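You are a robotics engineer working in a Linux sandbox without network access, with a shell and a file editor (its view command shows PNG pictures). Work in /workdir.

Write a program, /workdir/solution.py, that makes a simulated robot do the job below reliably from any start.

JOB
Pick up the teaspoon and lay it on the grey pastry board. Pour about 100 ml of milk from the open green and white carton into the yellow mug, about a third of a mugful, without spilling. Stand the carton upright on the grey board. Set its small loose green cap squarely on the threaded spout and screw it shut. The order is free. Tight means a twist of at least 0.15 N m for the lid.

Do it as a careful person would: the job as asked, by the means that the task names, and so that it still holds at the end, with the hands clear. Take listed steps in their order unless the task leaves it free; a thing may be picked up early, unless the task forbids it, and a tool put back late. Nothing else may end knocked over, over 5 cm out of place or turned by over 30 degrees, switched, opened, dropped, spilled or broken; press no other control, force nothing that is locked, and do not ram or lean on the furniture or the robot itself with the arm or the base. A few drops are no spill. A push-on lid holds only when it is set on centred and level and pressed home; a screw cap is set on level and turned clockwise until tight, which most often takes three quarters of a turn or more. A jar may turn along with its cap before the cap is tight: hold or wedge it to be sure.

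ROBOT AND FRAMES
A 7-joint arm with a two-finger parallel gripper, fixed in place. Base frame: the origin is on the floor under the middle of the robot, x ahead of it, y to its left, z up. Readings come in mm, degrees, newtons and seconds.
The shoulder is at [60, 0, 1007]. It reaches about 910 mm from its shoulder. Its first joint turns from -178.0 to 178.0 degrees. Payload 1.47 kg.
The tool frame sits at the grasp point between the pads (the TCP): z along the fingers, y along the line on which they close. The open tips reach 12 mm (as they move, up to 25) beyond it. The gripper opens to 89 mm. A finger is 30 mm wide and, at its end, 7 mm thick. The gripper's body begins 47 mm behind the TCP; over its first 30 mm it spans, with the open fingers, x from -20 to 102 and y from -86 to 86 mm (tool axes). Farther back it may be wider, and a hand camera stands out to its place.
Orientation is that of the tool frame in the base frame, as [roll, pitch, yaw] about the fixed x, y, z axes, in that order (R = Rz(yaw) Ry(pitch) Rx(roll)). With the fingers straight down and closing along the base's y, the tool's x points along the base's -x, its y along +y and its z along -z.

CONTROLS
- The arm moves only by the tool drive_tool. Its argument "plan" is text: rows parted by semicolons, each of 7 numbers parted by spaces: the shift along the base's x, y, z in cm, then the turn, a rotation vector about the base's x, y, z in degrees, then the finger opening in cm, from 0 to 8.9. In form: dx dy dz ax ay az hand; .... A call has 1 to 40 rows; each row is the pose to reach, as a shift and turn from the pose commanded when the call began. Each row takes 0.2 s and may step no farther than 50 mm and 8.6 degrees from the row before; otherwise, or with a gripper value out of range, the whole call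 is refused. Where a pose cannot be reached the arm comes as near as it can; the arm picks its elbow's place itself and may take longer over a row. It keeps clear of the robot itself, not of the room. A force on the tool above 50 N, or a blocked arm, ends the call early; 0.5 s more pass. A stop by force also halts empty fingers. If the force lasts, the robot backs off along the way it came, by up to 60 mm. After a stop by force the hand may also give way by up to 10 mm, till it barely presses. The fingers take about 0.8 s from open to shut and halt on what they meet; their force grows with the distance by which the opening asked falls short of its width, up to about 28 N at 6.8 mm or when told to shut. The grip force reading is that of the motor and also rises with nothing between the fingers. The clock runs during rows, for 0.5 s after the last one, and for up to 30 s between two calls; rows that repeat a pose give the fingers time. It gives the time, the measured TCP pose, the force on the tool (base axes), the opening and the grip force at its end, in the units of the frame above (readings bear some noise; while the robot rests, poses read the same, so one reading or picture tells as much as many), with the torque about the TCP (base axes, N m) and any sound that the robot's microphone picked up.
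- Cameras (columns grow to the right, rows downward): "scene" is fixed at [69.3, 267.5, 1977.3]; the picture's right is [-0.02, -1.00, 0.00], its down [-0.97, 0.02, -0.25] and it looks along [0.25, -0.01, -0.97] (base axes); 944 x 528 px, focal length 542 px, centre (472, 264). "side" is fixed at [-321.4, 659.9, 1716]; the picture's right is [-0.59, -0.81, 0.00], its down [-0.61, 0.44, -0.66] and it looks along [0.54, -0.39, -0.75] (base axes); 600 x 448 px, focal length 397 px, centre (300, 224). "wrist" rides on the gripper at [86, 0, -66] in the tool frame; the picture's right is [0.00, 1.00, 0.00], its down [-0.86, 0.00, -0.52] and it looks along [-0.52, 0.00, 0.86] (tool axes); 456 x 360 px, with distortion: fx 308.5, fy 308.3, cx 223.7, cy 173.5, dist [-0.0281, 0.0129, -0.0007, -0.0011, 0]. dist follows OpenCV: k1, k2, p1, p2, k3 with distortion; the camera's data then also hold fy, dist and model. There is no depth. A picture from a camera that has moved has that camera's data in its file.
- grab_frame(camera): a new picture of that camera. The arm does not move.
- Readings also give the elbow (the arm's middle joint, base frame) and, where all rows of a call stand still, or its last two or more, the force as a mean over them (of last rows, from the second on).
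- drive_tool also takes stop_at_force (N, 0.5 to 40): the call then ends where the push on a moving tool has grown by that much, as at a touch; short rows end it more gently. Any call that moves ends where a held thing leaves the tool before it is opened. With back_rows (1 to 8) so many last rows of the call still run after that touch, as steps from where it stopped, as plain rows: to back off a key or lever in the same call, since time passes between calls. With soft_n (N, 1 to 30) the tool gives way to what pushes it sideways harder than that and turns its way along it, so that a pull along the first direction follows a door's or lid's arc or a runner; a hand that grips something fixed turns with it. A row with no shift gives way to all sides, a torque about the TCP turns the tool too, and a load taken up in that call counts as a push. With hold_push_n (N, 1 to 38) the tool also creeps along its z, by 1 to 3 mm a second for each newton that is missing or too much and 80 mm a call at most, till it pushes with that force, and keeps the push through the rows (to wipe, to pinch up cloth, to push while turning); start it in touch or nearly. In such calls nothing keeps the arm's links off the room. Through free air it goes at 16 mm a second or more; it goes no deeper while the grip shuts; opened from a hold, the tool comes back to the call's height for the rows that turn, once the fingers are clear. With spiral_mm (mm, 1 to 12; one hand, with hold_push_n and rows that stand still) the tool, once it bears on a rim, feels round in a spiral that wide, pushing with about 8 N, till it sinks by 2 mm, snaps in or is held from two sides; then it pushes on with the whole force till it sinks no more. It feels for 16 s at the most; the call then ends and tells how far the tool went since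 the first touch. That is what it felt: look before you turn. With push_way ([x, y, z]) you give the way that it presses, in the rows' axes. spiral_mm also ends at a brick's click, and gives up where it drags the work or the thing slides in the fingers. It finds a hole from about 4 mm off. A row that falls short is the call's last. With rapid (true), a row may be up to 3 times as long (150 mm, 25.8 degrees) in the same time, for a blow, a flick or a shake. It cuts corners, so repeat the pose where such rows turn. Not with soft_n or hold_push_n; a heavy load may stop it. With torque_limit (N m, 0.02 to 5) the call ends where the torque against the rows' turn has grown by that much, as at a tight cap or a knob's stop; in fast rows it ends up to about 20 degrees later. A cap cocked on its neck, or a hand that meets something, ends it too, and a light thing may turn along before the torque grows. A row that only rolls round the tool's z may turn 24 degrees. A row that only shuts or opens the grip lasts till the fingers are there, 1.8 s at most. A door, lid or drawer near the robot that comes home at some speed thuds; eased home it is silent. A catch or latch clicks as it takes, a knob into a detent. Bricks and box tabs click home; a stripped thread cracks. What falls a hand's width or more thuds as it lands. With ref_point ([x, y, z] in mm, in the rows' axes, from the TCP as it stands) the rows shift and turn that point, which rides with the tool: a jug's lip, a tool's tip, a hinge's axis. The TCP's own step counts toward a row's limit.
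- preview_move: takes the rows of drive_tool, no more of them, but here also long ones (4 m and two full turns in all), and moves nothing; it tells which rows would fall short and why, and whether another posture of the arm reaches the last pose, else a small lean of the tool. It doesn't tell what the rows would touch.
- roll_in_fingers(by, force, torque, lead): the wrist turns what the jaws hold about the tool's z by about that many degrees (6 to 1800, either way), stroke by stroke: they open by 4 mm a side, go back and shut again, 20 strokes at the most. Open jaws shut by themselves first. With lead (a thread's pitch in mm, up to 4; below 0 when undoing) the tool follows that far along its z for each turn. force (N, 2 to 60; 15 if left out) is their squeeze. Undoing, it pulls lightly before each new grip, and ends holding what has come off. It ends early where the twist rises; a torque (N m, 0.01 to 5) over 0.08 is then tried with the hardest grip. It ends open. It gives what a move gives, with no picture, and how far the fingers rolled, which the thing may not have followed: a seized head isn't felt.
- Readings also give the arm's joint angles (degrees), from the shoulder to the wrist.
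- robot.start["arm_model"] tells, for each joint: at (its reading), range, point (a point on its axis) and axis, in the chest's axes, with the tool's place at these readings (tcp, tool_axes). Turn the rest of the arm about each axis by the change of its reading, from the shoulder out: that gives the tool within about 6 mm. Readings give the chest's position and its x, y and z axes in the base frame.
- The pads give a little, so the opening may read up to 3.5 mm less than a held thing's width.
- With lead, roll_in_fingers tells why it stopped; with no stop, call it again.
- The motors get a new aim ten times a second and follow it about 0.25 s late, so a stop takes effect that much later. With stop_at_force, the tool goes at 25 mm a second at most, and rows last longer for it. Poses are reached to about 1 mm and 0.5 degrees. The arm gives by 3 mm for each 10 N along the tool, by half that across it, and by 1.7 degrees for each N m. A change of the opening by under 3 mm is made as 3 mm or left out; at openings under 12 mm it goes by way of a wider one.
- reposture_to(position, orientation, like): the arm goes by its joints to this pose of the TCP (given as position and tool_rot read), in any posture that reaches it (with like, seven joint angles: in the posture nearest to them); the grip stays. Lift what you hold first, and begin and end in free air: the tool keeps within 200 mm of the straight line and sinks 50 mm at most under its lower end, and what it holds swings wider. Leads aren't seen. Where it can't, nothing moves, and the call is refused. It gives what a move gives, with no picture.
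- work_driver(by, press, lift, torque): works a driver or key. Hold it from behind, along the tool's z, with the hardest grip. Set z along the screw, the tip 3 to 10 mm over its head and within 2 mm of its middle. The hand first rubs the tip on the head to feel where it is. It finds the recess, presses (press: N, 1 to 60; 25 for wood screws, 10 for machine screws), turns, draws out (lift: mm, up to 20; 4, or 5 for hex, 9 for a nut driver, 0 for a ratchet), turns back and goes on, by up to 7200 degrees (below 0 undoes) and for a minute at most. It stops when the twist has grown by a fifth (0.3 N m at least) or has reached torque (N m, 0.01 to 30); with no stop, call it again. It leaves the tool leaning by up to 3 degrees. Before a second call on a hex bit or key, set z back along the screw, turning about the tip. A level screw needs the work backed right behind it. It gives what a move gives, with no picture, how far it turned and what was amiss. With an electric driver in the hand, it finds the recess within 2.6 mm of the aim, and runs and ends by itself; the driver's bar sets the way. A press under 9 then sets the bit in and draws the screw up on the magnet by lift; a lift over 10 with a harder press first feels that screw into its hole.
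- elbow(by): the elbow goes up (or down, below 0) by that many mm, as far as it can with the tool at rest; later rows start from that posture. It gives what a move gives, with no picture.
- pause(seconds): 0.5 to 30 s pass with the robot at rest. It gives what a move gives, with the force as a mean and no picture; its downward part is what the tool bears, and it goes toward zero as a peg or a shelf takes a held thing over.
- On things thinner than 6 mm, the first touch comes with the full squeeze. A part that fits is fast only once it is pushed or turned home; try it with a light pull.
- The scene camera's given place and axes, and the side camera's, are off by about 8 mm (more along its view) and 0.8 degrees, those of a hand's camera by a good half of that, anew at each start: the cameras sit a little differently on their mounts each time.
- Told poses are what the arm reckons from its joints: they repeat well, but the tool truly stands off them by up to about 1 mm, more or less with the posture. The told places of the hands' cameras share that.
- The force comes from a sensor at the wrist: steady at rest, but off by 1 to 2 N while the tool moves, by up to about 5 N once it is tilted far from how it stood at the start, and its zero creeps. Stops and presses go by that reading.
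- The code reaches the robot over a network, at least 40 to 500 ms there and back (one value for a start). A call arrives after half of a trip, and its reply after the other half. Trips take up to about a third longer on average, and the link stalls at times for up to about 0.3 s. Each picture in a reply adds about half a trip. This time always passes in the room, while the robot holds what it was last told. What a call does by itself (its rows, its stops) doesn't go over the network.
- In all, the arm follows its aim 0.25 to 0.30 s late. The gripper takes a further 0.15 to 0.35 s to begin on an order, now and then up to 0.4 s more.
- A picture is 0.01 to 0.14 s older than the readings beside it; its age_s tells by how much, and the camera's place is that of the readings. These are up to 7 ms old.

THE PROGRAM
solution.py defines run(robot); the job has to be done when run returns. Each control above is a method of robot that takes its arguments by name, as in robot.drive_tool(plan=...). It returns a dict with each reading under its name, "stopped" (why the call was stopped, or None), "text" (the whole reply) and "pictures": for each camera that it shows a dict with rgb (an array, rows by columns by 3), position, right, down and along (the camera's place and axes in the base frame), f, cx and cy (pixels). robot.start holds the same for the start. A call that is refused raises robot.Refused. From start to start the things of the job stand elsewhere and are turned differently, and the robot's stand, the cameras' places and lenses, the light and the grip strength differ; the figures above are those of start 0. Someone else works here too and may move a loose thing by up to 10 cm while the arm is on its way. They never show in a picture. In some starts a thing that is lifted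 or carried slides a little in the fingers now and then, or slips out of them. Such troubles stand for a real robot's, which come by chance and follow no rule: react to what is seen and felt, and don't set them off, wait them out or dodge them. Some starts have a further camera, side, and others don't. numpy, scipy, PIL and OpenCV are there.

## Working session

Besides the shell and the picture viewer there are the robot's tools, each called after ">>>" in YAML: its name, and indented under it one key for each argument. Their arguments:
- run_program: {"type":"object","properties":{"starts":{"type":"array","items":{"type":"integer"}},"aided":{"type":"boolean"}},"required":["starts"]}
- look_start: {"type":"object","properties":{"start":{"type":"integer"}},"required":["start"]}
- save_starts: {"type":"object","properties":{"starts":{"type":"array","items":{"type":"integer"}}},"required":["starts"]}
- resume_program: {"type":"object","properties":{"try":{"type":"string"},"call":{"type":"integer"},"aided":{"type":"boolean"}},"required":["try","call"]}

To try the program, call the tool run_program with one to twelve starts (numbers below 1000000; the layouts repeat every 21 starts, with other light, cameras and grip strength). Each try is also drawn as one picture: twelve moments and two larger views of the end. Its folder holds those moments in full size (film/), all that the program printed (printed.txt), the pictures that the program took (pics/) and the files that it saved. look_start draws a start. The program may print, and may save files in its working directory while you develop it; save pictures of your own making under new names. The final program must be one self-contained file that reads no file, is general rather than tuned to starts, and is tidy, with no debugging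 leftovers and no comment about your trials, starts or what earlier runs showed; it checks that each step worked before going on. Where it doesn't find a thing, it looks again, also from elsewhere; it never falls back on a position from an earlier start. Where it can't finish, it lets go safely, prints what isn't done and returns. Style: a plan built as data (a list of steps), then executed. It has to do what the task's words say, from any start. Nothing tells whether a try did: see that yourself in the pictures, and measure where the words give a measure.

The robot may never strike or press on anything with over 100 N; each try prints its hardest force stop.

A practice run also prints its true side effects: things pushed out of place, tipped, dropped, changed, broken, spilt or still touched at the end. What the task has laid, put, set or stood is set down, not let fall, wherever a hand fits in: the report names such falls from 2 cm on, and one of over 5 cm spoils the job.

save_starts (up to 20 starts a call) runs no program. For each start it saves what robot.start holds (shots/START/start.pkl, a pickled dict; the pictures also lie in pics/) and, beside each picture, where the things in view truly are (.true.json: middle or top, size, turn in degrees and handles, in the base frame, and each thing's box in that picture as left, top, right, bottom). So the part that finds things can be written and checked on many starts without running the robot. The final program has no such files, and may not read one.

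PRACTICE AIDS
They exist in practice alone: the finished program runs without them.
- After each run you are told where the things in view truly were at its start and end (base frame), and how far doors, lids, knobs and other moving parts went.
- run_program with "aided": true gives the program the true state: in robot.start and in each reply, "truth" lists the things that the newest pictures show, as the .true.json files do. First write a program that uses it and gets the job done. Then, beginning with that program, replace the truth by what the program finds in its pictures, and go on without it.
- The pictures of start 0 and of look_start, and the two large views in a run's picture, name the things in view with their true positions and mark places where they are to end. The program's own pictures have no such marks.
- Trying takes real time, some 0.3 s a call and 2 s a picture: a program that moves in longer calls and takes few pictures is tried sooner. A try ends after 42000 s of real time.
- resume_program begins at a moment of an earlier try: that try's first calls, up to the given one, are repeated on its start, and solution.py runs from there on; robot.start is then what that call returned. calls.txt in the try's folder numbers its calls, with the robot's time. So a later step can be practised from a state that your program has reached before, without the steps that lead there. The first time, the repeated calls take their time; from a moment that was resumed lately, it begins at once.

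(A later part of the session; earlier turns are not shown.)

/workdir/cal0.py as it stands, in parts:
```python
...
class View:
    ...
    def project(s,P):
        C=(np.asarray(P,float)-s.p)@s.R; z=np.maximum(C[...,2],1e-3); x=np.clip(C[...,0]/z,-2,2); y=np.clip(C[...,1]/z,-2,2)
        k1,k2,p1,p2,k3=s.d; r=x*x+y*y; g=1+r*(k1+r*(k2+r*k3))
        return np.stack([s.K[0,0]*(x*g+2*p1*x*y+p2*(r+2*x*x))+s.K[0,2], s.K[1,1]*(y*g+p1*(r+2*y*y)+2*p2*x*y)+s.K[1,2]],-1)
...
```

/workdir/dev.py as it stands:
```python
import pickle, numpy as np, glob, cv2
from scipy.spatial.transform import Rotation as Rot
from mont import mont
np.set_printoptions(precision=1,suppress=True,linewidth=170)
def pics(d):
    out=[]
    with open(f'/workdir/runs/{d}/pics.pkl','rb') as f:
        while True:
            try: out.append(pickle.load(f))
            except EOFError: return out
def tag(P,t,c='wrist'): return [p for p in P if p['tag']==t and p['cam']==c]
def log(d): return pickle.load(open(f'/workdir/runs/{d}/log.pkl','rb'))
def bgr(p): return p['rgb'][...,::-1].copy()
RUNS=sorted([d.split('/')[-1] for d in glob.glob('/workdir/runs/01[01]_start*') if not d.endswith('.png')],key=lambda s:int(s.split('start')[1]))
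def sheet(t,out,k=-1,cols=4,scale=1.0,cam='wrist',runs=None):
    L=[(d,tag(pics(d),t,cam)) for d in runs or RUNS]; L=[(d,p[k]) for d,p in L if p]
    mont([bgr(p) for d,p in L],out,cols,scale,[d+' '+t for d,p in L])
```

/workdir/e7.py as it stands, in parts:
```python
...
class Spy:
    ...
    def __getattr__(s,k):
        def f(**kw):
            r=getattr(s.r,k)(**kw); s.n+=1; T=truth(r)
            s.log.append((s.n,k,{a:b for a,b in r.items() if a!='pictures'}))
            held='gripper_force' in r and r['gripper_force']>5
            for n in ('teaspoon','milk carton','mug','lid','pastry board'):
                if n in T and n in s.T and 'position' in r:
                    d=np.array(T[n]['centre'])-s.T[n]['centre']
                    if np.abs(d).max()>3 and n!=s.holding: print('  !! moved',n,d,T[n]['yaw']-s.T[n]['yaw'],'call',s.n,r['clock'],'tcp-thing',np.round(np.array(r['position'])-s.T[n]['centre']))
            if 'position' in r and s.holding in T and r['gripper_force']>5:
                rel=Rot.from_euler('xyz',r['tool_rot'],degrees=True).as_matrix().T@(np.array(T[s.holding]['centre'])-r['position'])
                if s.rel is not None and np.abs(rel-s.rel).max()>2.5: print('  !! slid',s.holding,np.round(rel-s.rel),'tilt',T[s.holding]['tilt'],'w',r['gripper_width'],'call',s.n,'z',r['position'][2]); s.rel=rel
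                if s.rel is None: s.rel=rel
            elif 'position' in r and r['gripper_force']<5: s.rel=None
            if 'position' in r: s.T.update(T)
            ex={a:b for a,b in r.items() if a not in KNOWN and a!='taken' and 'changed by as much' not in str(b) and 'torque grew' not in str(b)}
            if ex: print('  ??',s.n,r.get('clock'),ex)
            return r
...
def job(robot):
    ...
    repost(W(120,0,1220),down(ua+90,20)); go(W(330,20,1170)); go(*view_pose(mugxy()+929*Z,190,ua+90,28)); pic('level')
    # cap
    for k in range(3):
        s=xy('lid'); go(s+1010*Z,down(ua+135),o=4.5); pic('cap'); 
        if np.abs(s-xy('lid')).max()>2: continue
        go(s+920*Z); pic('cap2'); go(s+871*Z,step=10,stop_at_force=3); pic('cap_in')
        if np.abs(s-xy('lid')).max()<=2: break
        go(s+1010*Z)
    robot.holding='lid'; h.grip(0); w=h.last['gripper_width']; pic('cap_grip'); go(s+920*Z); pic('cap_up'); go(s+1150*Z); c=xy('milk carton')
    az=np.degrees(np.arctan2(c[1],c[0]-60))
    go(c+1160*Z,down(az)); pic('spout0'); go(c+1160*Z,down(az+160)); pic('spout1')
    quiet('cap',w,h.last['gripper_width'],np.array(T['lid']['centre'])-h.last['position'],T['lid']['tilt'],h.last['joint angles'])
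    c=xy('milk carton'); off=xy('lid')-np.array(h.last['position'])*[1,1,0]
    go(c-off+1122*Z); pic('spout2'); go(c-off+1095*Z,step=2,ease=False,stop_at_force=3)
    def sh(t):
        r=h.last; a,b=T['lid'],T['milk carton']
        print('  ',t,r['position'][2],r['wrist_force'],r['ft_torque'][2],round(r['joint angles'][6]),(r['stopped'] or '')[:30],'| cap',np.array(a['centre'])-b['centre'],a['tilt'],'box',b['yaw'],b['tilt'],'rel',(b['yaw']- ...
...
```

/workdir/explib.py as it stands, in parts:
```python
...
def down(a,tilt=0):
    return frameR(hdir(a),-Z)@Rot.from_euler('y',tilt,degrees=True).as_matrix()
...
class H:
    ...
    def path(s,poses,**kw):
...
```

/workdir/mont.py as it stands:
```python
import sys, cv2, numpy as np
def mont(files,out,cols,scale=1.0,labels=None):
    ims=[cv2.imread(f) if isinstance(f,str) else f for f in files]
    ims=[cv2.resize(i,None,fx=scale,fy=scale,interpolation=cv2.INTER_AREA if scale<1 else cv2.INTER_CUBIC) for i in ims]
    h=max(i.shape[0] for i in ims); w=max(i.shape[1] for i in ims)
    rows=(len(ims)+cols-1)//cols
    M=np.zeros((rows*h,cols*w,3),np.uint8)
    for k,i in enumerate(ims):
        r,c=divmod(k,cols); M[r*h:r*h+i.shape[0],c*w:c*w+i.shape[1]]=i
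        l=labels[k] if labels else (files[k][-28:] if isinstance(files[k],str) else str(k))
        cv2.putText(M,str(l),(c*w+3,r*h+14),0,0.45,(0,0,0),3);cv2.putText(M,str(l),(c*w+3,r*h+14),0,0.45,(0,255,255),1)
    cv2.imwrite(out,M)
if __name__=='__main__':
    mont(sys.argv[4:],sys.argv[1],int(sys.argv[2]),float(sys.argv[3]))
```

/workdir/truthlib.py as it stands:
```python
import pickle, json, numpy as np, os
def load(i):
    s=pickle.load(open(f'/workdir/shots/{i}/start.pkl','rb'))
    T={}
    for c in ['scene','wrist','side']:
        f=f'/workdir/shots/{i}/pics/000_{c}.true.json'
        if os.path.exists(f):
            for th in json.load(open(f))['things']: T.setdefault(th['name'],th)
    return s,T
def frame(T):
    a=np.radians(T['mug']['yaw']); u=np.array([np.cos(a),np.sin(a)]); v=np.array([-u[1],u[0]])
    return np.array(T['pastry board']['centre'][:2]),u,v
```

View /workdir/v/a.png

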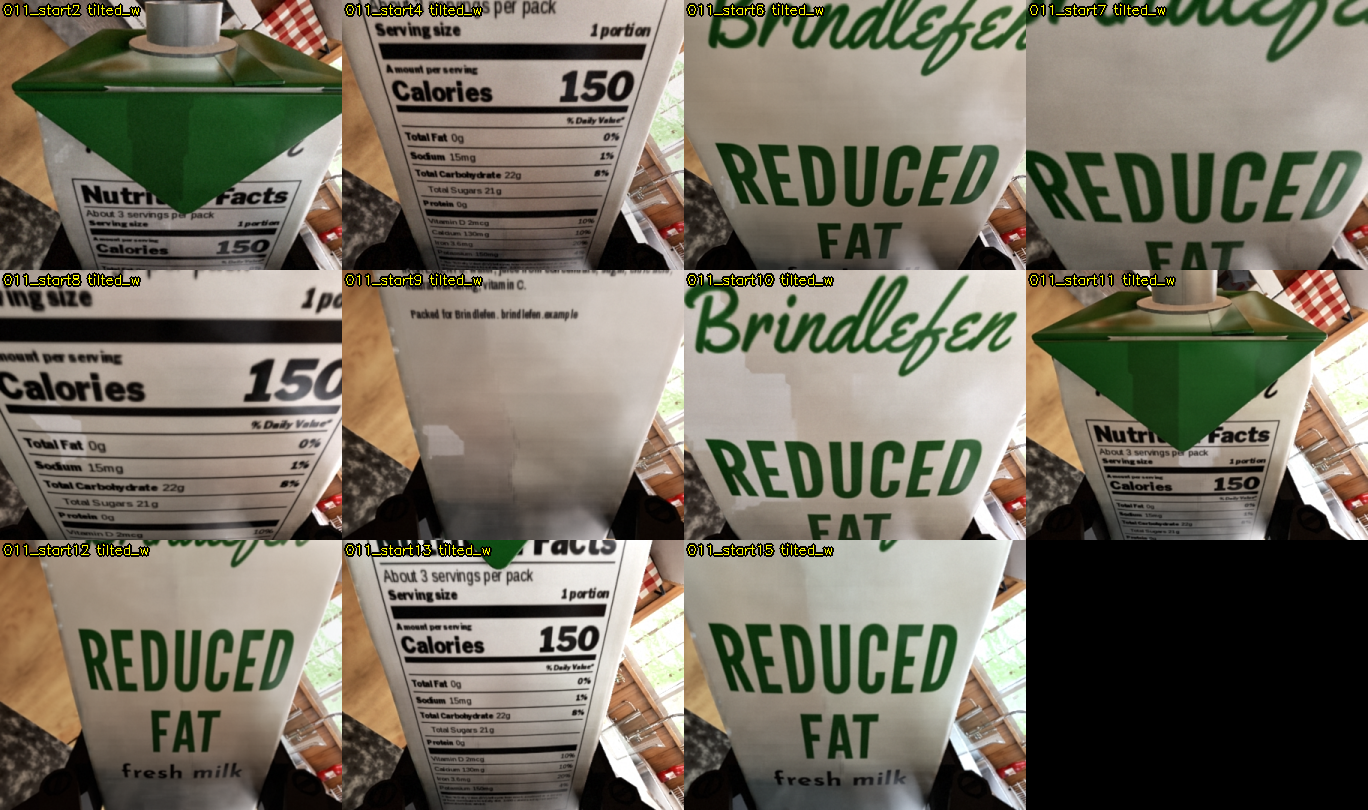

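View /workdir/v/b.png

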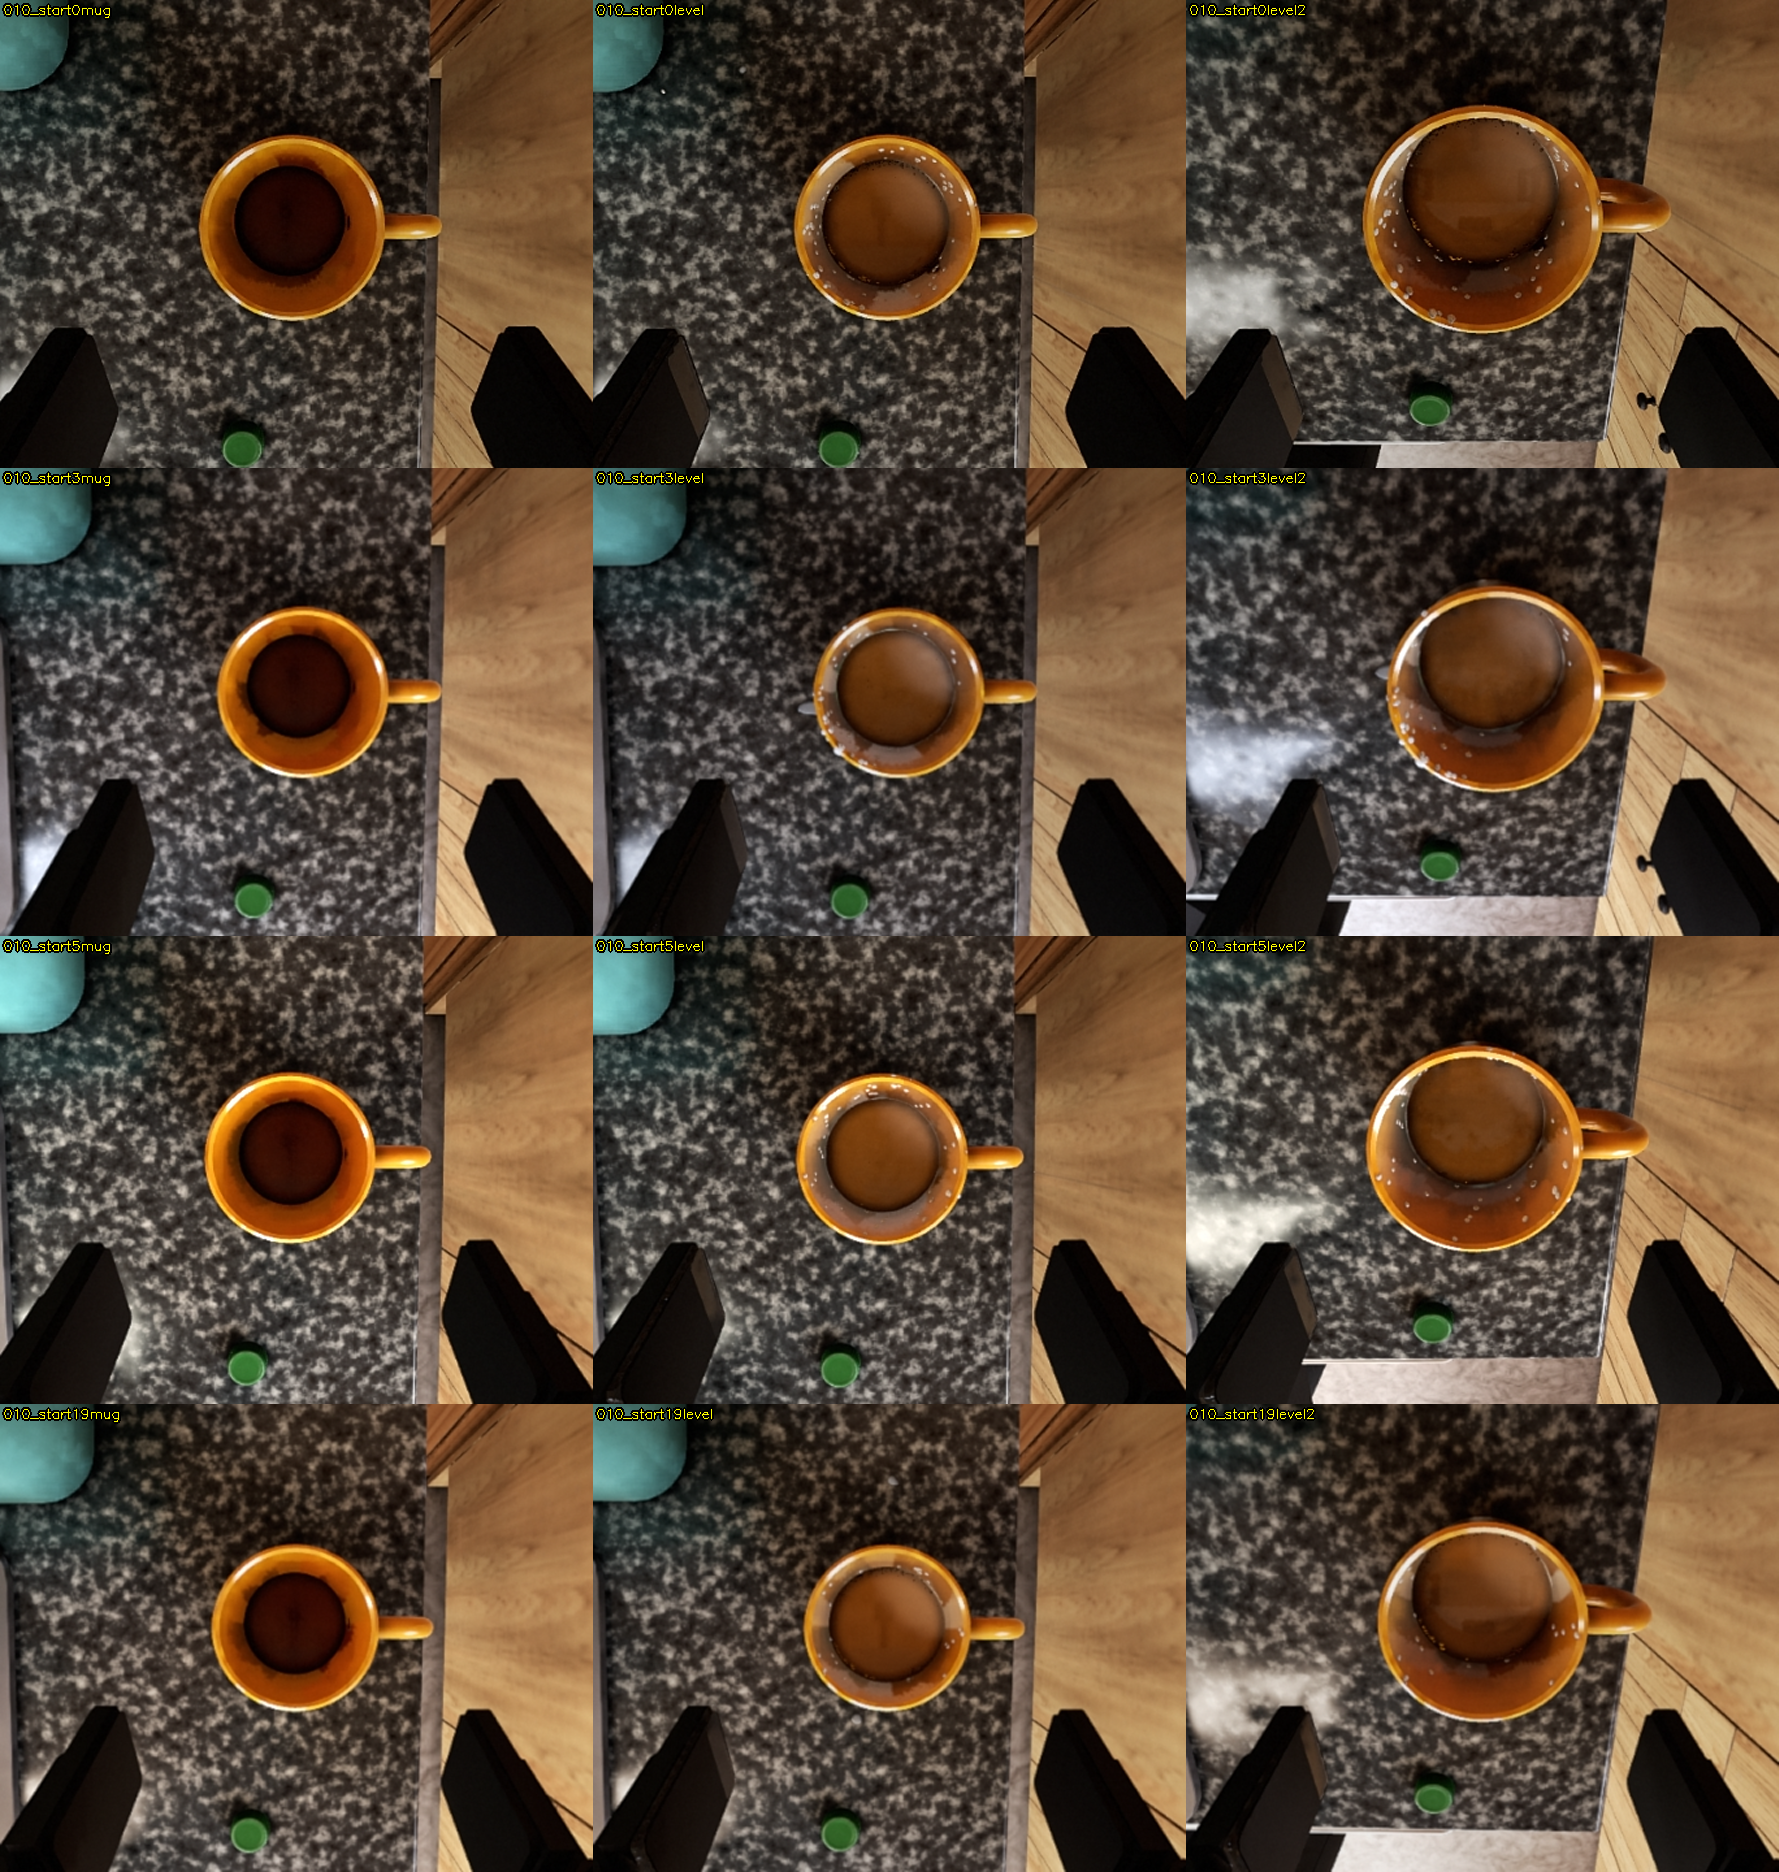

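```bash
cd /workdir; python3 -c "
from dev import *
from cal0 import View
L=[];N=[]
for d in RUNS:
    P=pics(d)
    for t in ('mug_ref','stage','tilted'):
        q=tag(P,t,'scene')
        if not q: continue
        p=q[-1]; c=View(p).project(np.array(P[1]['truth']['mug']['centre']))
        L.append(cv2.getRectSubPix(bgr(p),(190,150),tuple(map(float,c)))); N.append(d[4:]+t)
mont(L,'v/a.png',9,1.0,N)
"; python3 - <<'E'
import sys; sys.path.insert(0,'/workdir')
from dev import *
for d in RUNS:
    P=pics(d); o=d
    try:
        a=tag(P,'cap_grip') or tag(P,'cap_in'); a=a[-1]
        for t in ('cap_up','spout0','spout1','spout2'):
            b=tag(P,t)[-1]; o+=' %s t%d'%(b['R'].T@(np.array(b['truth']['lid']['centre'])-b['tcp']),b['truth']['lid']['tilt'])
        o+=' F %.1f'%max(r.get('gripper_force',0) for _,_,r in log(d))
    except Exception as e: o+=repr(e)
    print(o)
E
```

```text
010_start0 [ 1.3  0.6 20.6] t0 [ 0.9 -0.7 20.5] t0 [ 0.6 -0.6 21.1] t0 [ 0.2  0.4 21.5] t0 F 28.4
011_start2 [ 0.1 -0.3 21.2] t0 [-0.8 -0.6 21.1] t0 [-0.6  0.3 14.4] t1 [-0.9  0.2 15.4] t1 F 28.5
010_start3 [-0.9  0.1 20.4] t0 [-0.6 -0.2 19.2] t0 [-0.7  0.1 18.6] t0 [-0.3  0.2 18.5] t0 F 28.5
011_start4 [-1.   0.2 21. ] t0 [-0.7  0.5 21.6] t0 [-0.2  0.4 21.3] t0 [-0.1  0.3 21.4] t0 F 28.4
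010_start5 [-0.   0.8 19.5] t0 [ 0.1 -0.1 25. ] t0 [-0.3 -0.3 24.1] t0 [-0.2 -0.5 24.3] t0 F 21.5
011_start6 [ 0.1  0.3 19.7] t0 [ 0.5  0.5 20.2] t0 [-0.4 -0.  19.7] t0 [ 0.   0.3 20.7] t0 F 22.3
011_start7 [-0.8  0.5 21.3] t0 [-0.7 -0.4 20.3] t0 [-1.   0.2 20.6] t0 [-0.8  0.6 21. ] t0 F 24.4
011_start8 [-0.2  0.2 22.2] t0 [-0.2  0.4 22. ] t0 [ 0.4 -0.2 21.5] t0 [-0.1 -0.5 22.6] t0 F 28.3
011_start9 [ 0.1  0.9 21.3] t0 [-0.4  0.  21.4] t0 [-1.  -0.1 20.6] t1 [-0.1  0.  21.3] t1 F 26.6
011_start10 [-0.4  0.6 20.8] t0 [-0.4  0.2 20.9] t0 [-0.3 -0.6 19.2] t0 [-0.2 -0.2 19. ] t0 F 26.4
011_start11 [-0.2  0.8 20.8] t0 [-0.   0.4 21. ] t0 [ 0.4  0.5 21. ] t0 [ 0.4  0.3 21.6] t0 F 28.1
011_start12 [ 0.3 -0.3 21.2] t0 [-0.8 -0.6 20.6] t0 [-0.5  1.  21.1] t0 [ 0.4  0.3 21.2] t0 F 27.5
011_start13 [ 0.4  0.5 20.9] t0 [ 0.3 -0.1 21.4] t0 [-0.5 -0.1 20.2] t1 [ 0.1 -0.3 21.4] t1 F 28.6
011_start14IndexError('list index out of range')
011_start15 [-1.4 -0.1 21. ] t0 [-1.3 -0.4 21. ] t0 [-1.2  0.5 21.1] t0 [-1.5  0.2 21.1] t1 F 28.1
010_start19 [ 0.3  0.4 21.1] t0 [ 0.1  0.3 20.2] t0 [ 0.2  0.3 21.2] t0 [ 0.1  0.2 20.9] t0 F 28.4
```

View /workdir/v/a.png

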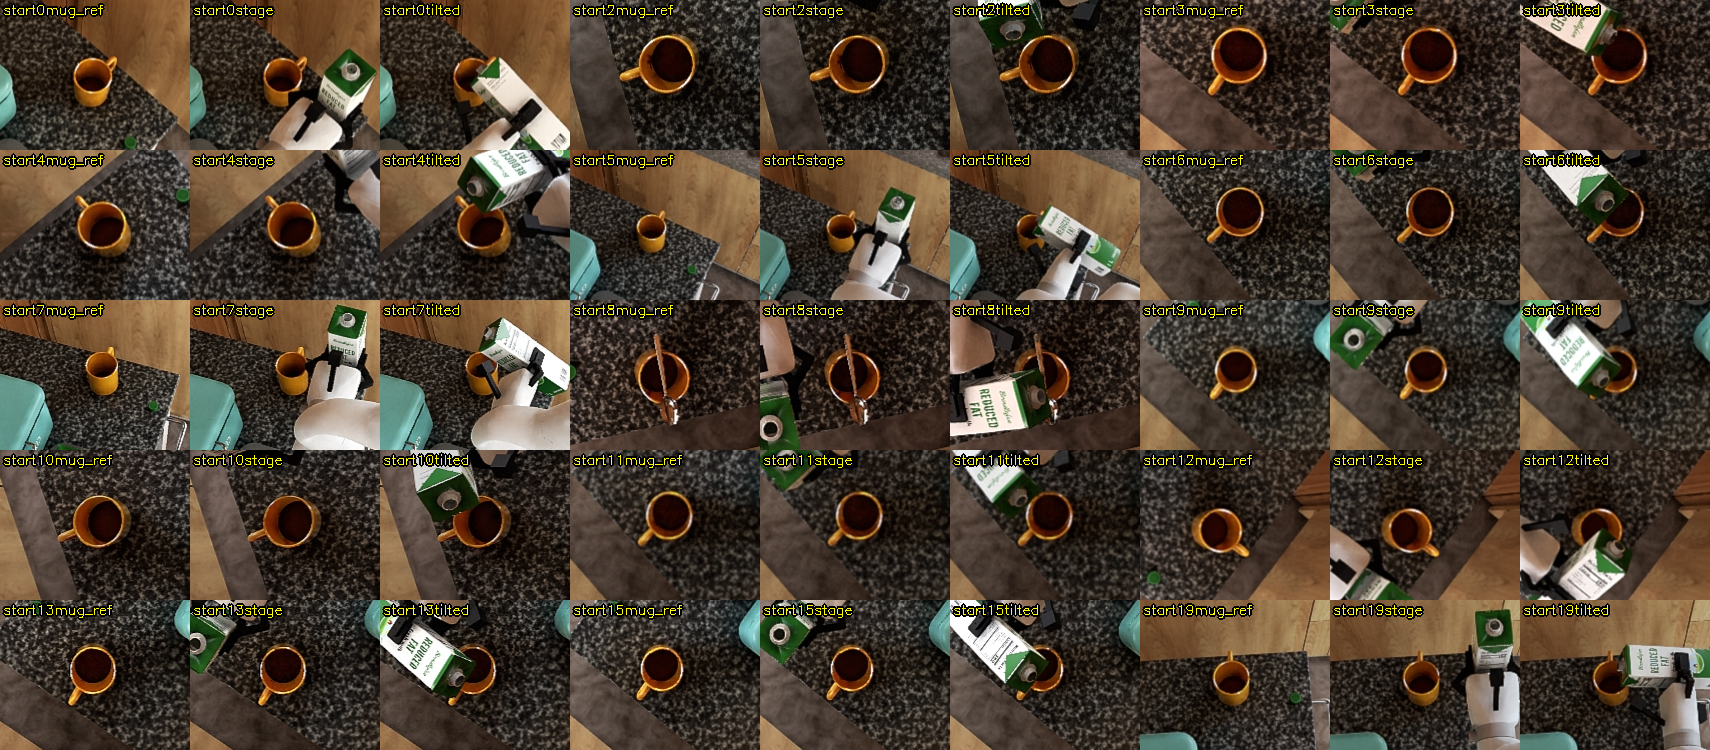

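```bash
cd /workdir; mkdir -p src; cat > src/a_head.py <<'E'
"""Lay the teaspoon on the board, pour 100 ml of milk, stand the carton on the board and cap it.

Lengths are in mm, angles in degrees and forces in newtons, all in the robot's base frame.
"""
import warnings

import cv2
import numpy as np
from scipy.optimize import least_squares
from scipy.spatial.transform import Rotation

# The furniture and the things.
WORKTOP = 845.0
BOARD_LENGTH, BOARD_WIDTH, BOARD_THICKNESS = 500.0, 250.0, 7.0
BOARD_TOP = WORKTOP + BOARD_THICKNESS
CARTON_HALF, CARTON_ROOF, CARTON_HEIGHT = 34.5, 220.0, 233.0
FLANGE_RADIUS, FLANGE_HEIGHT, SPOUT_RADIUS = 16.0, 222.0, 10.0
MUG_RADIUS, MUG_BORE, MUG_RIM, MUG_FLOOR = 39.0, 36.0, WORKTOP + 84.0, WORKTOP + 7.0
CAP_RADIUS, CAP_HEIGHT = 13.5, 11.0
SPOON_HALF = 70.0

UP = np.array([0.0, 0.0, 1.0])


class Failed(Exception):
    """A step could not be done."""


# ---------------------------------------------------------------- geometry

def unit(vector):
    return np.asarray(vector, float) / np.linalg.norm(vector)


def heading(azimuth):
    """Level unit vectors for one azimuth or for an array of them."""
    angle = np.radians(azimuth)
    return np.stack([np.cos(angle), np.sin(angle), np.zeros_like(angle)], -1)


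def azimuth_of(vector):
    return np.degrees(np.arctan2(vector[1], vector[0]))


def nearest_angle(angle, near, period):
    """The angle, changed by whole periods, that lies nearest to another."""
    return near + (angle - near + period / 2) % period - period / 2


def at_height(point, z):
    return np.array([point[0], point[1], z], float)


def level_distance(a, b):
    return np.hypot(a[0] - b[0], a[1] - b[1])


def turn(axis, degrees):
    return Rotation.from_rotvec(unit(axis) * np.radians(degrees)).as_matrix()


def hand_axes(azimuth, lean=0.0):
    """Tool axes with the camera toward the azimuth, the fingers leaning that way from straight down."""
    return np.c_[heading(azimuth), heading(azimuth - 90), -UP] @ turn([0, 1, 0], lean)

E
cat > src/b_view.py <<'E'

# ---------------------------------------------------------------- pictures

def ramp(value, low, high):
    return np.clip((value - low) / (high - low), 0, 1)


class View:
    """A picture with its camera. The correction is a shift and a turn in the camera's own axes."""

    def __init__(self, picture, correction=np.zeros(6)):
        left, _, right = np.linalg.svd(np.c_[picture["right"], picture["down"], picture["along"]])
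        told = left @ right
        self.axes = told @ Rotation.from_rotvec(np.radians(correction[3:])).as_matrix()
        self.place = np.array(picture["position"]) + told @ correction[:3]
        self.matrix = np.array([[picture["f"], 0, picture["cx"]],
                                [0, picture.get("fy", picture["f"]), picture["cy"]], [0, 0, 1.0]])
        self.distortion = np.array(picture.get("dist", np.zeros(5)), float)
        self.pixels = picture["rgb"]

    def colour(self):
        return cv2.GaussianBlur(self.pixels.astype(np.float32), (0, 0), 0.6)

    def shade(self):
        return np.log(self.colour().mean(2) + 12)

    def green(self):
        r, g, b = cv2.split(self.colour())
        return ramp((g - np.maximum(r, b)) / (g + 15), 0.1, 0.3)

    def yellow(self):
        r, g, b = cv2.split(self.colour())
        return ramp((g - b) / (g + 15), 0.42, 0.6) * ramp((r - g) / (r + 15), 0.05, 0.15)

    def project(self, points):
        local = (np.asarray(points, float) - self.place) @ self.axes
        x, y = np.moveaxis(np.clip(local[..., :2] / np.maximum(local[..., 2:], 1e-3), -2, 2), -1, 0)
        k1, k2, p1, p2, k3 = self.distortion
        r2 = x * x + y * y
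        gain = 1 + r2 * (k1 + r2 * (k2 + r2 * k3))
        bent = np.stack([x * gain + 2 * p1 * x * y + p2 * (r2 + 2 * x * x),
                         y * gain + p1 * (r2 + 2 * y * y) + 2 * p2 * x * y], -1)
        return bent * np.diag(self.matrix)[:2] + self.matrix[:2, 2]

    def on_plane(self, pixels, point, normal=UP):
        """Where the rays through these pixels meet a plane."""
        ideal = cv2.undistortPoints(np.asarray(pixels, float).reshape(-1, 1, 2), self.matrix, self.distortion)
        rays = np.c_[ideal.reshape(-1, 2), np.ones(len(ideal))] @ self.axes.T
        return self.place + rays * ((point - self.place) @ normal / (rays @ normal))[:, None]

    def sample(self, image, points):
        """The image's values at a two-dimensional array of points, and which of them are in the picture."""
        u, v = np.moveaxis(self.project(points).astype(np.float32), -1, 0)
        seen = (u > 1) & (u < image.shape[1] - 2) & (v > 1) & (v < image.shape[0] - 2)
        return cv2.remap(image, u, v, cv2.INTER_LINEAR, borderMode=cv2.BORDER_REPLICATE), seen


def grid(centre, half, step, azimuth=0.0):
    """A level square of points; columns run along the azimuth."""
    ticks = np.arange(-round(half / step), round(half / step) + 1) * step
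    return centre + ticks[None, :, None] * heading(azimuth) + ticks[:, None, None] * heading(azimuth + 90)


def masked_mean(values, seen, mask):
    """The mean under a sliding mask, and the share of the mask that is in the picture."""
    kernel = (mask / mask.sum()).astype(np.float32)
    share, total = (cv2.filter2D(image.astype(np.float32), -1, kernel, borderType=cv2.BORDER_CONSTANT)
                    for image in (seen, values * seen))
    return total / np.maximum(share, 1e-3), share


def peak(scores, points):
    index = np.unravel_index(np.argmax(scores), scores.shape)
    return float(scores[index]), points[index]


def best_ring(view, image, centre, half, filled, empty):
    """Score and place of the spot where the image is high in one ring and low in another."""
    step = 1.5
    reach = max(filled[1], empty[1])
    points = grid(centre, half + reach, step)
    values, seen = view.sample(image, points)
    radius = np.linalg.norm(grid(np.zeros(3), reach, step), axis=2)
    high, high_share = masked_mean(values, seen, (radius >= filled[0]) & (radius <= filled[1]))
    low, low_share = masked_mean(values, seen, (radius >= empty[0]) & (radius <= empty[1]))
    usable = (high_share > 0.6) & (low_share > 0.6) & (np.linalg.norm(points - centre, axis=2) <= half)
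    return peak((high - low) * usable, points)


def edge_offsets(view, image, starts, outward, reach):
    """How far along each line the image falls most steeply, and whether that edge is a clear one."""
    offsets = np.arange(-reach, reach + 0.01, 0.125)
    values, seen = view.sample(image, starts[:, None] + outward[:, None] * offsets[None, :, None])
    smooth = cv2.GaussianBlur(values, (25, 1), 4)
    fall = smooth[:, :-8] - smooth[:, 8:]
    return offsets[4:-4][fall.argmax(1)], (fall.max(1) > 0.15) & seen.all(1)


def fit_circle(view, image, centre, radius, arc=np.arange(0, 360, 4.0)):
    """Centre of the level circle on whose edge the image falls, and the share of the edge that fits."""
    outward = heading(arc)
    share = 0.0
    for reach in (5.0, 2.5):
        offsets, clear = edge_offsets(view, image, centre + radius * outward, outward, reach)
        if clear.sum() < 10:
            return centre, 0.0
        fit = least_squares(lambda x: (offsets - outward[:, :2] @ x[:2] - x[2])[clear], np.zeros(3),
                            loss="cauchy", f_scale=reach / 8)
        centre, radius = centre + np.r_[fit.x[:2], 0], radius + fit.x[2]
        share = np.sum(np.abs(fit.fun) < 0.8) / len(arc)
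    if DEBUG is not None: DEBUG.append(radius)
    return centre, share
DEBUG=[]


# ---------------------------------------------------------------- the hand camera's true mount

def worktop_matches(views, centre, reach):
    """Rows (view, other view, pixel, other pixel) for speckles of the worktop that two views share."""
    half, size = 260, 16
    points = grid(centre, half, 1.0)
    maps = []
    for view in views:
        shade, seen = view.sample(view.shade(), points)
        detail = cv2.GaussianBlur(shade, (0, 0), 0.8) - cv2.GaussianBlur(shade, (0, 0), 6)
        maps.append((detail * seen, cv2.erode(seen.astype(np.uint8), np.ones((2 * size + 1,) * 2))))
    wide = size + reach
    spots = [(y, x) for y in range(wide, 2 * half - wide, 24) for x in range(wide, 2 * half - wide, 24)]
    rows = []
    for i, (first, first_seen) in enumerate(maps):
        for j, (second, second_seen) in enumerate(maps[:i]):
            for y, x in spots:
                patch = first[y - size:y + size + 1, x - size:x + size + 1]
                if not (first_seen[y, x] and second_seen[y, x]) or patch.std() < 0.04:
                    continue
                shift = distinct_match(second[y - wide:y + wide + 1, x - wide:x + wide + 1], patch)
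                if shift is not None:
                    rows.append((i, j, *views[i].project(points[y, x]),
                                 *views[j].project(points[y, x] + np.r_[shift, 0])))
    return np.array(rows).reshape(-1, 6)


def distinct_match(window, patch):
    """The patch's shift from the middle of the window, if it matches at one place only."""
    scores = cv2.matchTemplate(window, patch, cv2.TM_CCOEFF_NORMED)
    _, top, _, (x, y) = cv2.minMaxLoc(scores)
    last = len(scores) - 1
    others = scores.copy()
    others[max(y - 4, 0):y + 5, max(x - 4, 0):x + 5] = 0
    if top < 0.7 or others.max() > 0.7 * top or not (0 < x < last and 0 < y < last):
        return None
    fine = [0.5 * (a - b) / (a - 2 * top + b)
            for a, b in ((scores[y, x - 1], scores[y, x + 1]), (scores[y - 1, x], scores[y + 1, x]))]
    return np.array([x, y]) + fine - last / 2


def calibrate_hand_camera(pictures, centre):
    """The correction of the camera's mount that makes all pictures agree on the worktop's pattern."""
    correction = np.zeros(6)
    for reach in (26, 8):
        rows = worktop_matches([View(picture, correction) for picture in pictures], centre, reach)
        if len(rows) < 30:
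            return None

        def mismatch(trial):
            gaps = np.zeros((len(rows), 3))
            for index, picture in enumerate(pictures):
                view = View(picture, trial)
                for side, sign in ((0, 1), (1, -1)):
                    own = rows[:, side] == index
                    if own.any():
                        gaps[own] += sign * view.on_plane(rows[own, 2 + 2 * side:4 + 2 * side], centre)
            return np.r_[gaps[:, :2].ravel(), trial[:3] / 8, trial[3:]]

        for loss, scale in (("soft_l1", 5.0), ("cauchy", 0.7)):
            fit = least_squares(mismatch, correction, loss=loss, f_scale=scale)
            correction = fit.x
    DEBUG.append((len(rows),np.median(np.abs(fit.fun))))
    return correction if np.median(np.abs(fit.fun)) < 0.8 else None

E
cat src/a_head.py src/b_view.py > per.py
cat > t_cal.py <<'E'
from dev import *
from per import *
import time
F={}
for d in RUNS:
    P=pics(d); S=[tag(P,t)[0] for t in ('s1','s2','s3','s4')]
    T=S[1]['truth']; ua=T['mug']['yaw']; c=at_height(np.array(T['mug']['centre'])-90*heading(ua),845)
    t=time.time(); x=calibrate_hand_camera(S,c); t=time.time()-t; a=DEBUG[-1]
    A=[p for p in P if p['cam']=='wrist' and p['tag'] in('s1','s2','s3','s4','carton','carton_in','spoon','spoon2','mug','level','cap','cap2','level2')]
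    y=calibrate_hand_camera(A,c); F[d]=(x,y)
    with np.printoptions(precision=2): print(d,x,y-x,a[0],DEBUG[-1][0],'%.2f %.2f %.1fs'%(a[1],DEBUG[-1][1],t))
pickle.dump(F,open('fixes.pkl','wb'))
E
python3 t_cal.py
```

```text
010_start0 [-1.79 -0.63 17.6   0.19  0.67 -0.03] [-0.61  0.52  0.02  0.07  0.07  0.03] 453 2568 0.13 0.17 1.0s
011_start2 [-4.13 -4.74  7.25 -0.17  0.04 -0.12] [-0.16 -0.35 -0.15 -0.05  0.02 -0.  ] 441 2836 0.13 0.13 0.9s
010_start3 [-6.73  1.    3.01 -0.13  0.47 -0.11] [-0.07 -1.36 -0.41 -0.15  0.01 -0.02] 462 3377 0.14 0.25 0.9s
011_start4 [-0.3  -0.17  1.3  -0.53  0.08  0.08] [ 0.17  0.6  -0.05  0.07 -0.03 -0.04] 593 2403 0.18 0.25 0.8s
010_start5 [ 1.66  2.02  2.69 -0.05  0.04  0.44] [-0.27 -0.95 -0.2  -0.11  0.03  0.03] 611 2783 0.12 0.20 0.9s
011_start6 [-1.21  0.08  0.43  0.07  0.07 -0.45] [-0.5   0.   -0.21  0.    0.06 -0.02] 442 2876 0.15 0.23 0.8s
011_start7 [ 1.04  0.92  8.17  0.   -0.15  0.03] [-0.52 -0.09  0.24 -0.01  0.06  0.  ] 470 2650 0.14 0.15 0.8s
011_start8 [-0.3   3.07 12.68 -0.14  0.33 -0.23] [-0.81  0.25  0.81  0.03  0.1   0.03] 440 2470 0.16 0.17 0.9s
011_start9 [-5.14  8.53 -2.86  0.23 -0.39 -0.12] [-0.44 -2.52 -1.26 -0.3   0.05 -0.03] 401 2629 0.24 0.21 0.9s
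011_start10 [ 1.36 -4.56  0.37  0.17 -0.33  0.2 ] [-0.41 -1.03  0.33 -0.13  0.04  0.  ] 559 2509 0.13 0.16 1.0s
011_start11 [ 4.53  2.36 -5.7  -0.08 -0.39  0.12] [-0.48 -1.43  0.08 -0.16  0.04 -0.05] 479 3067 0.24 0.28 0.8s
011_start12 [-3.23  2.44 -6.12  0.28 -0.28  0.14] [-0.29  0.94 -0.04  0.11  0.03 -0.09] 522 2646 0.12 0.26 0.8s
011_start13 [ 3.51 -0.1  -6.38  0.36  0.35  0.33] [-0.68 -0.63  0.11 -0.07  0.07 -0.01] 510 3299 0.15 0.25 0.9s
011_start14 [ 2.53  3.65  7.21 -0.24 -0.75  0.1 ] [-0.78  0.52  0.56  0.06  0.08  0.  ] 473 1795 0.20 0.20 1.0s
011_start15 [ 3.85  2.77 -2.93 -0.4   0.28 -0.06] [-0.5   0.55  0.35  0.06  0.06  0.  ] 549 3125 0.16 0.16 1.0s
010_start19 [-0.19  1.59 -1.62  0.31 -0.02 -0.58] [-0.39 -0.37 -0.38 -0.05  0.04  0.06] 622 2885 0.11 0.25 1.0s
```

```bash
cd /workdir; cat > src/c_find.py <<'E'

# ---------------------------------------------------------------- finding the things

def find_board(view, centre, half, azimuths):
    """Score, middle and long direction of the smooth grey board within its border of dark worktop."""
    step = 5.0
    colour, shade = view.colour(), view.shade()
    tint = np.ptp(cv2.GaussianBlur(colour, (0, 0), 2), axis=2) / (colour.max(2) + 15)
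    grain = cv2.GaussianBlur(np.abs(shade - cv2.GaussianBlur(shade, (0, 0), 3)), (0, 0), 2.5)
    broad = cv2.GaussianBlur(shade, (0, 0), 2.5)
    neutral = 1 - ramp(tint, 0.2, 0.35)
    smooth = neutral * (1 - ramp(grain, 0.03, 0.06)) * ramp(broad, 4.0, 4.3) * (1 - ramp(broad, 5.3, 5.45))
    speckled = neutral * ramp(grain, 0.04, 0.07) * (1 - ramp(broad, 4.6, 4.9))
    points = grid(at_height(centre, BOARD_TOP), half + 320, step)
    inner, seen = view.sample(smooth, points)
    outer, _ = view.sample(speckled, points)
    offsets = grid(np.zeros(3), 320, step)
    near = np.linalg.norm(points[..., :2] - centre[:2], axis=2) <= half
    best = (-1.0, None, None)
    for azimuth in azimuths:
        beyond = np.maximum(np.abs(offsets @ heading(azimuth)) - BOARD_LENGTH / 2,
                            np.abs(offsets @ heading(azimuth + 90)) - BOARD_WIDTH / 2)
        inside, share = masked_mean(inner - outer, seen, beyond < -5)
        border, _ = masked_mean(outer - inner, seen, (beyond > 0) & (beyond < 25))
        score, place = peak((inside + border) * np.minimum(share / 0.8, 1) * near, points)
        if score > best[0]:
            best = (score, place, azimuth)
    return best


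def find_carton(view, centre, half, floor):
    """The foot's middle and a side's direction, from the green roof and the white flange on it."""
    green = view.green()
    score, middle = best_ring(view, green, at_height(centre, floor + FLANGE_HEIGHT), half, (19, 30), (0, 13))
    if score < 0.7:
        return None
    middle, share = fit_circle(view, 1 - green, middle, FLANGE_RADIUS)
    if share < 0.5:
        return None
    azimuths = np.arange(0, 360, 0.5)
    along = np.linspace(-27, 27, 28)[None, :, None] * heading(azimuths + 90)[:, None]
    roof = at_height(middle, floor + CARTON_ROOF) + along
    contrast = sum(sign * view.sample(green, roof + (CARTON_HALF - sign * gap) * heading(azimuths)[:, None])[0]
                   for sign in (1, -1) for gap in (1.5, 3.0, 5.0))
    sides = cv2.GaussianBlur(np.tile(contrast.mean(1), 2)[None], (0, 0), 3)[0, 90:810].reshape(4, -1).sum(0)
    DEBUG.append((score,share))
    return at_height(middle, floor), azimuths[90 + sides.argmax()]


def printed_side(views, foot, azimuth):
    """Of the carton's two side directions, the one whose faces have no green ear folded onto them."""
    ears = [0.0, 0.0]
    for view in views:
        for quarter in range(4):
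            normal = heading(azimuth + 90 * quarter)
            middle = foot + CARTON_HALF * normal + (CARTON_ROOF - 16) * UP
            slant = unit(view.place - middle) @ normal
            patch = middle + np.linspace(-6, 6, 5)[:, None, None] * UP \
                + np.linspace(-6, 6, 5)[None, :, None] * np.cross(UP, normal)
            green, seen = view.sample(view.green(), patch)
            if slant > 0.15 and seen.all():
                ears[quarter % 2] += slant ** 2 * (green.mean() - 0.5)
    return azimuth + 90 * (ears[0] > ears[1])


def find_mug(view, centre, half):
    """The middle of the mug's rim, seen from above."""
    yellow = view.yellow()
    score, middle = best_ring(view, yellow, at_height(centre, MUG_RIM), half, (33, 38), (41, 47))
    if score < 0.45:
        return None
    middle, share = fit_circle(view, yellow, middle, MUG_RADIUS)
    DEBUG.append((score,share))
    return middle if share > 0.45 else None


def find_cap(view, centre, half):
    """The middle of the top of the cap that lies on the worktop."""
    green = view.green()
    score, middle = best_ring(view, green, at_height(centre, WORKTOP + CAP_HEIGHT - 3), half, (0, 12), (17, 25))
    if score < 0.65:
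        return None
    middle, share = fit_circle(view, green, middle, CAP_RADIUS)
    DEBUG.append((score,share))
    return middle if share > 0.5 else None

E
cat src/a_head.py src/b_view.py src/c_find.py > per.py
cat > t_board.py <<'E'
from dev import *
from per import *
from truthlib import load
import time
for i in range(40):
    s,T=load(i); v=View(s['pictures']['scene']); t=time.time()
    sc,p,a=find_board(v,np.array([450.,50,0]),450,np.arange(0,180,5)); t=time.time()-t
    print(i,'%.2f'%sc,(p-T['pastry board']['centre'])[:2],nearest_angle(a-T['mug']['yaw'],0,180),T['pastry board']['centre'][:2],'%.1fs'%t)
F=pickle.load(open('fixes.pkl','rb'))
for d in RUNS:
    P=pics(d); q=tag(P,'s1')[0]; T=q['truth']; c=np.array(T['pastry board']['centre']); ua=tag(P,'s2')[0]['truth']['mug']['yaw']
    sc,p,a=find_board(View(q,F[d][0]),c+[13,-22,0],60,ua+np.arange(-8,8.1,1)); print(d,'%.2f'%sc,(p-c)[:2],a-ua)
E
python3 t_board.py
```

```text
0 1.03 [ 15. -46.] 0.0 [205.0, 481.0] 0.8s
1 1.27 [15. -1.] -5.0 [240.0, 446.0] 0.8s
2 1.47 [-10. -20.] 0.0 [240.0, 445.0] 0.8s
3 1.28 [-5. 25.] 0.0 [410.0, -205.0] 0.8s
4 1.32 [-10.  -5.] -5.0 [240.0, 445.0] 0.8s
5 1.60 [ 0. 20.] 0.0 [435.0, 95.0] 0.8s
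6 1.47 [-15. -11.] 0.0 [240.0, 446.0] 0.8s
7 1.57 [  0. -20.] -5.0 [240.0, 445.0] 0.8s
8 1.38 [  4. -21.] 0.0 [276.0, 481.0] 0.8s
9 1.47 [-10. -11.] 0.0 [240.0, 446.0] 0.8s
10 1.48 [-5. -1.] -5.0 [240.0, 446.0] 0.8s
11 1.36 [-11.   5.] -5.0 [276.0, 410.0] 0.8s
12 1.21 [-35. -26.] 0.0 [240.0, 446.0] 0.8s
13 1.46 [-10. -16.] 0.0 [240.0, 446.0] 0.8s
14 1.02 [ 46. -46.] 0.0 [209.0, 501.0] 0.7s
15 1.40 [-11. -15.] 0.0 [276.0, 410.0] 0.7s
16 1.58 [ 10. -11.] -5.0 [240.0, 446.0] 0.8s
17 1.50 [20.  0.] -5.0 [240.0, 445.0] 0.8s
18 1.47 [-16.  10.] 0.0 [276.0, 410.0] 0.7s
19 1.46 [-1.  4.] -5.0 [311.0, 446.0] 0.8s
20 1.13 [-15. -26.] -5.0 [240.0, 446.0] 0.8s
21 0.82 [ 45. -31.] -5.0 [205.0, 481.0] 0.8s
22 1.29 [5. 4.] 0.0 [240.0, 446.0] 0.8s
23 1.19 [ 0. -1.] 0.0 [240.0, 446.0] 0.8s
24 1.51 [-5. -5.] 0.0 [410.0, -205.0] 0.8s
25 1.21 [  5. -11.] 0.0 [240.0, 446.0] 0.8s
26 1.57 [-10.  20.] 0.0 [435.0, 95.0] 0.8s
27 1.38 [5. 4.] 0.0 [240.0, 446.0] 0.8s
28 1.58 [10. -1.] 0.0 [240.0, 446.0] 0.8s
29 1.26 [ 14. -11.] 0.0 [276.0, 481.0] 0.8s
30 1.42 [ 0. -5.] -5.0 [240.0, 445.0] 0.8s
31 1.18 [-20. -10.] -5.0 [240.0, 445.0] 0.7s
32 1.52 [-11.  15.] 0.0 [276.0, 410.0] 0.8s
33 1.44 [-10.  -6.] -5.0 [240.0, 446.0] 0.7s
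34 1.50 [-10. -11.] 0.0 [240.0, 446.0] 0.7s
35 0.93 [ 56. -41.] 0.0 [209.0, 501.0] 0.7s
36 1.55 [-36.   0.] 0.0 [276.0, 410.0] 0.8s
37 1.54 [ -5. -16.] 0.0 [240.0, 446.0] 0.7s
38 0.86 [ 20. -31.] -5.0 [240.0, 446.0] 0.8s
39 1.00 [  9. -10.] 0.0 [276.0, 410.0] 0.8s
010_start0 1.55 [-7. -2.] 0.0
011_start2 1.53 [-7. -2.] 0.0
010_start3 1.53 [-2.  3.] -3.0
011_start4 1.53 [-2. -2.] -1.0
010_start5 1.52 [-7. -2.] 0.0
011_start6 1.51 [-7. -2.] 0.0
011_start7 1.55 [-2. -2.] -1.0
011_start8 1.49 [-7. -2.] -1.0
011_start9 1.48 [-2. -7.] -1.0
011_start10 1.51 [-7. -2.] 0.0
011_start11 1.49 [-2. -7.] -3.0
011_start12 1.52 [-2. -7.] -1.0
011_start13 1.56 [-2. -2.] -1.0
011_start14 1.53 [ 3. -2.] 0.0
011_start15 1.49 [-2. -2.] -3.0
010_start19 1.47 [-2. -2.] -3.0
```

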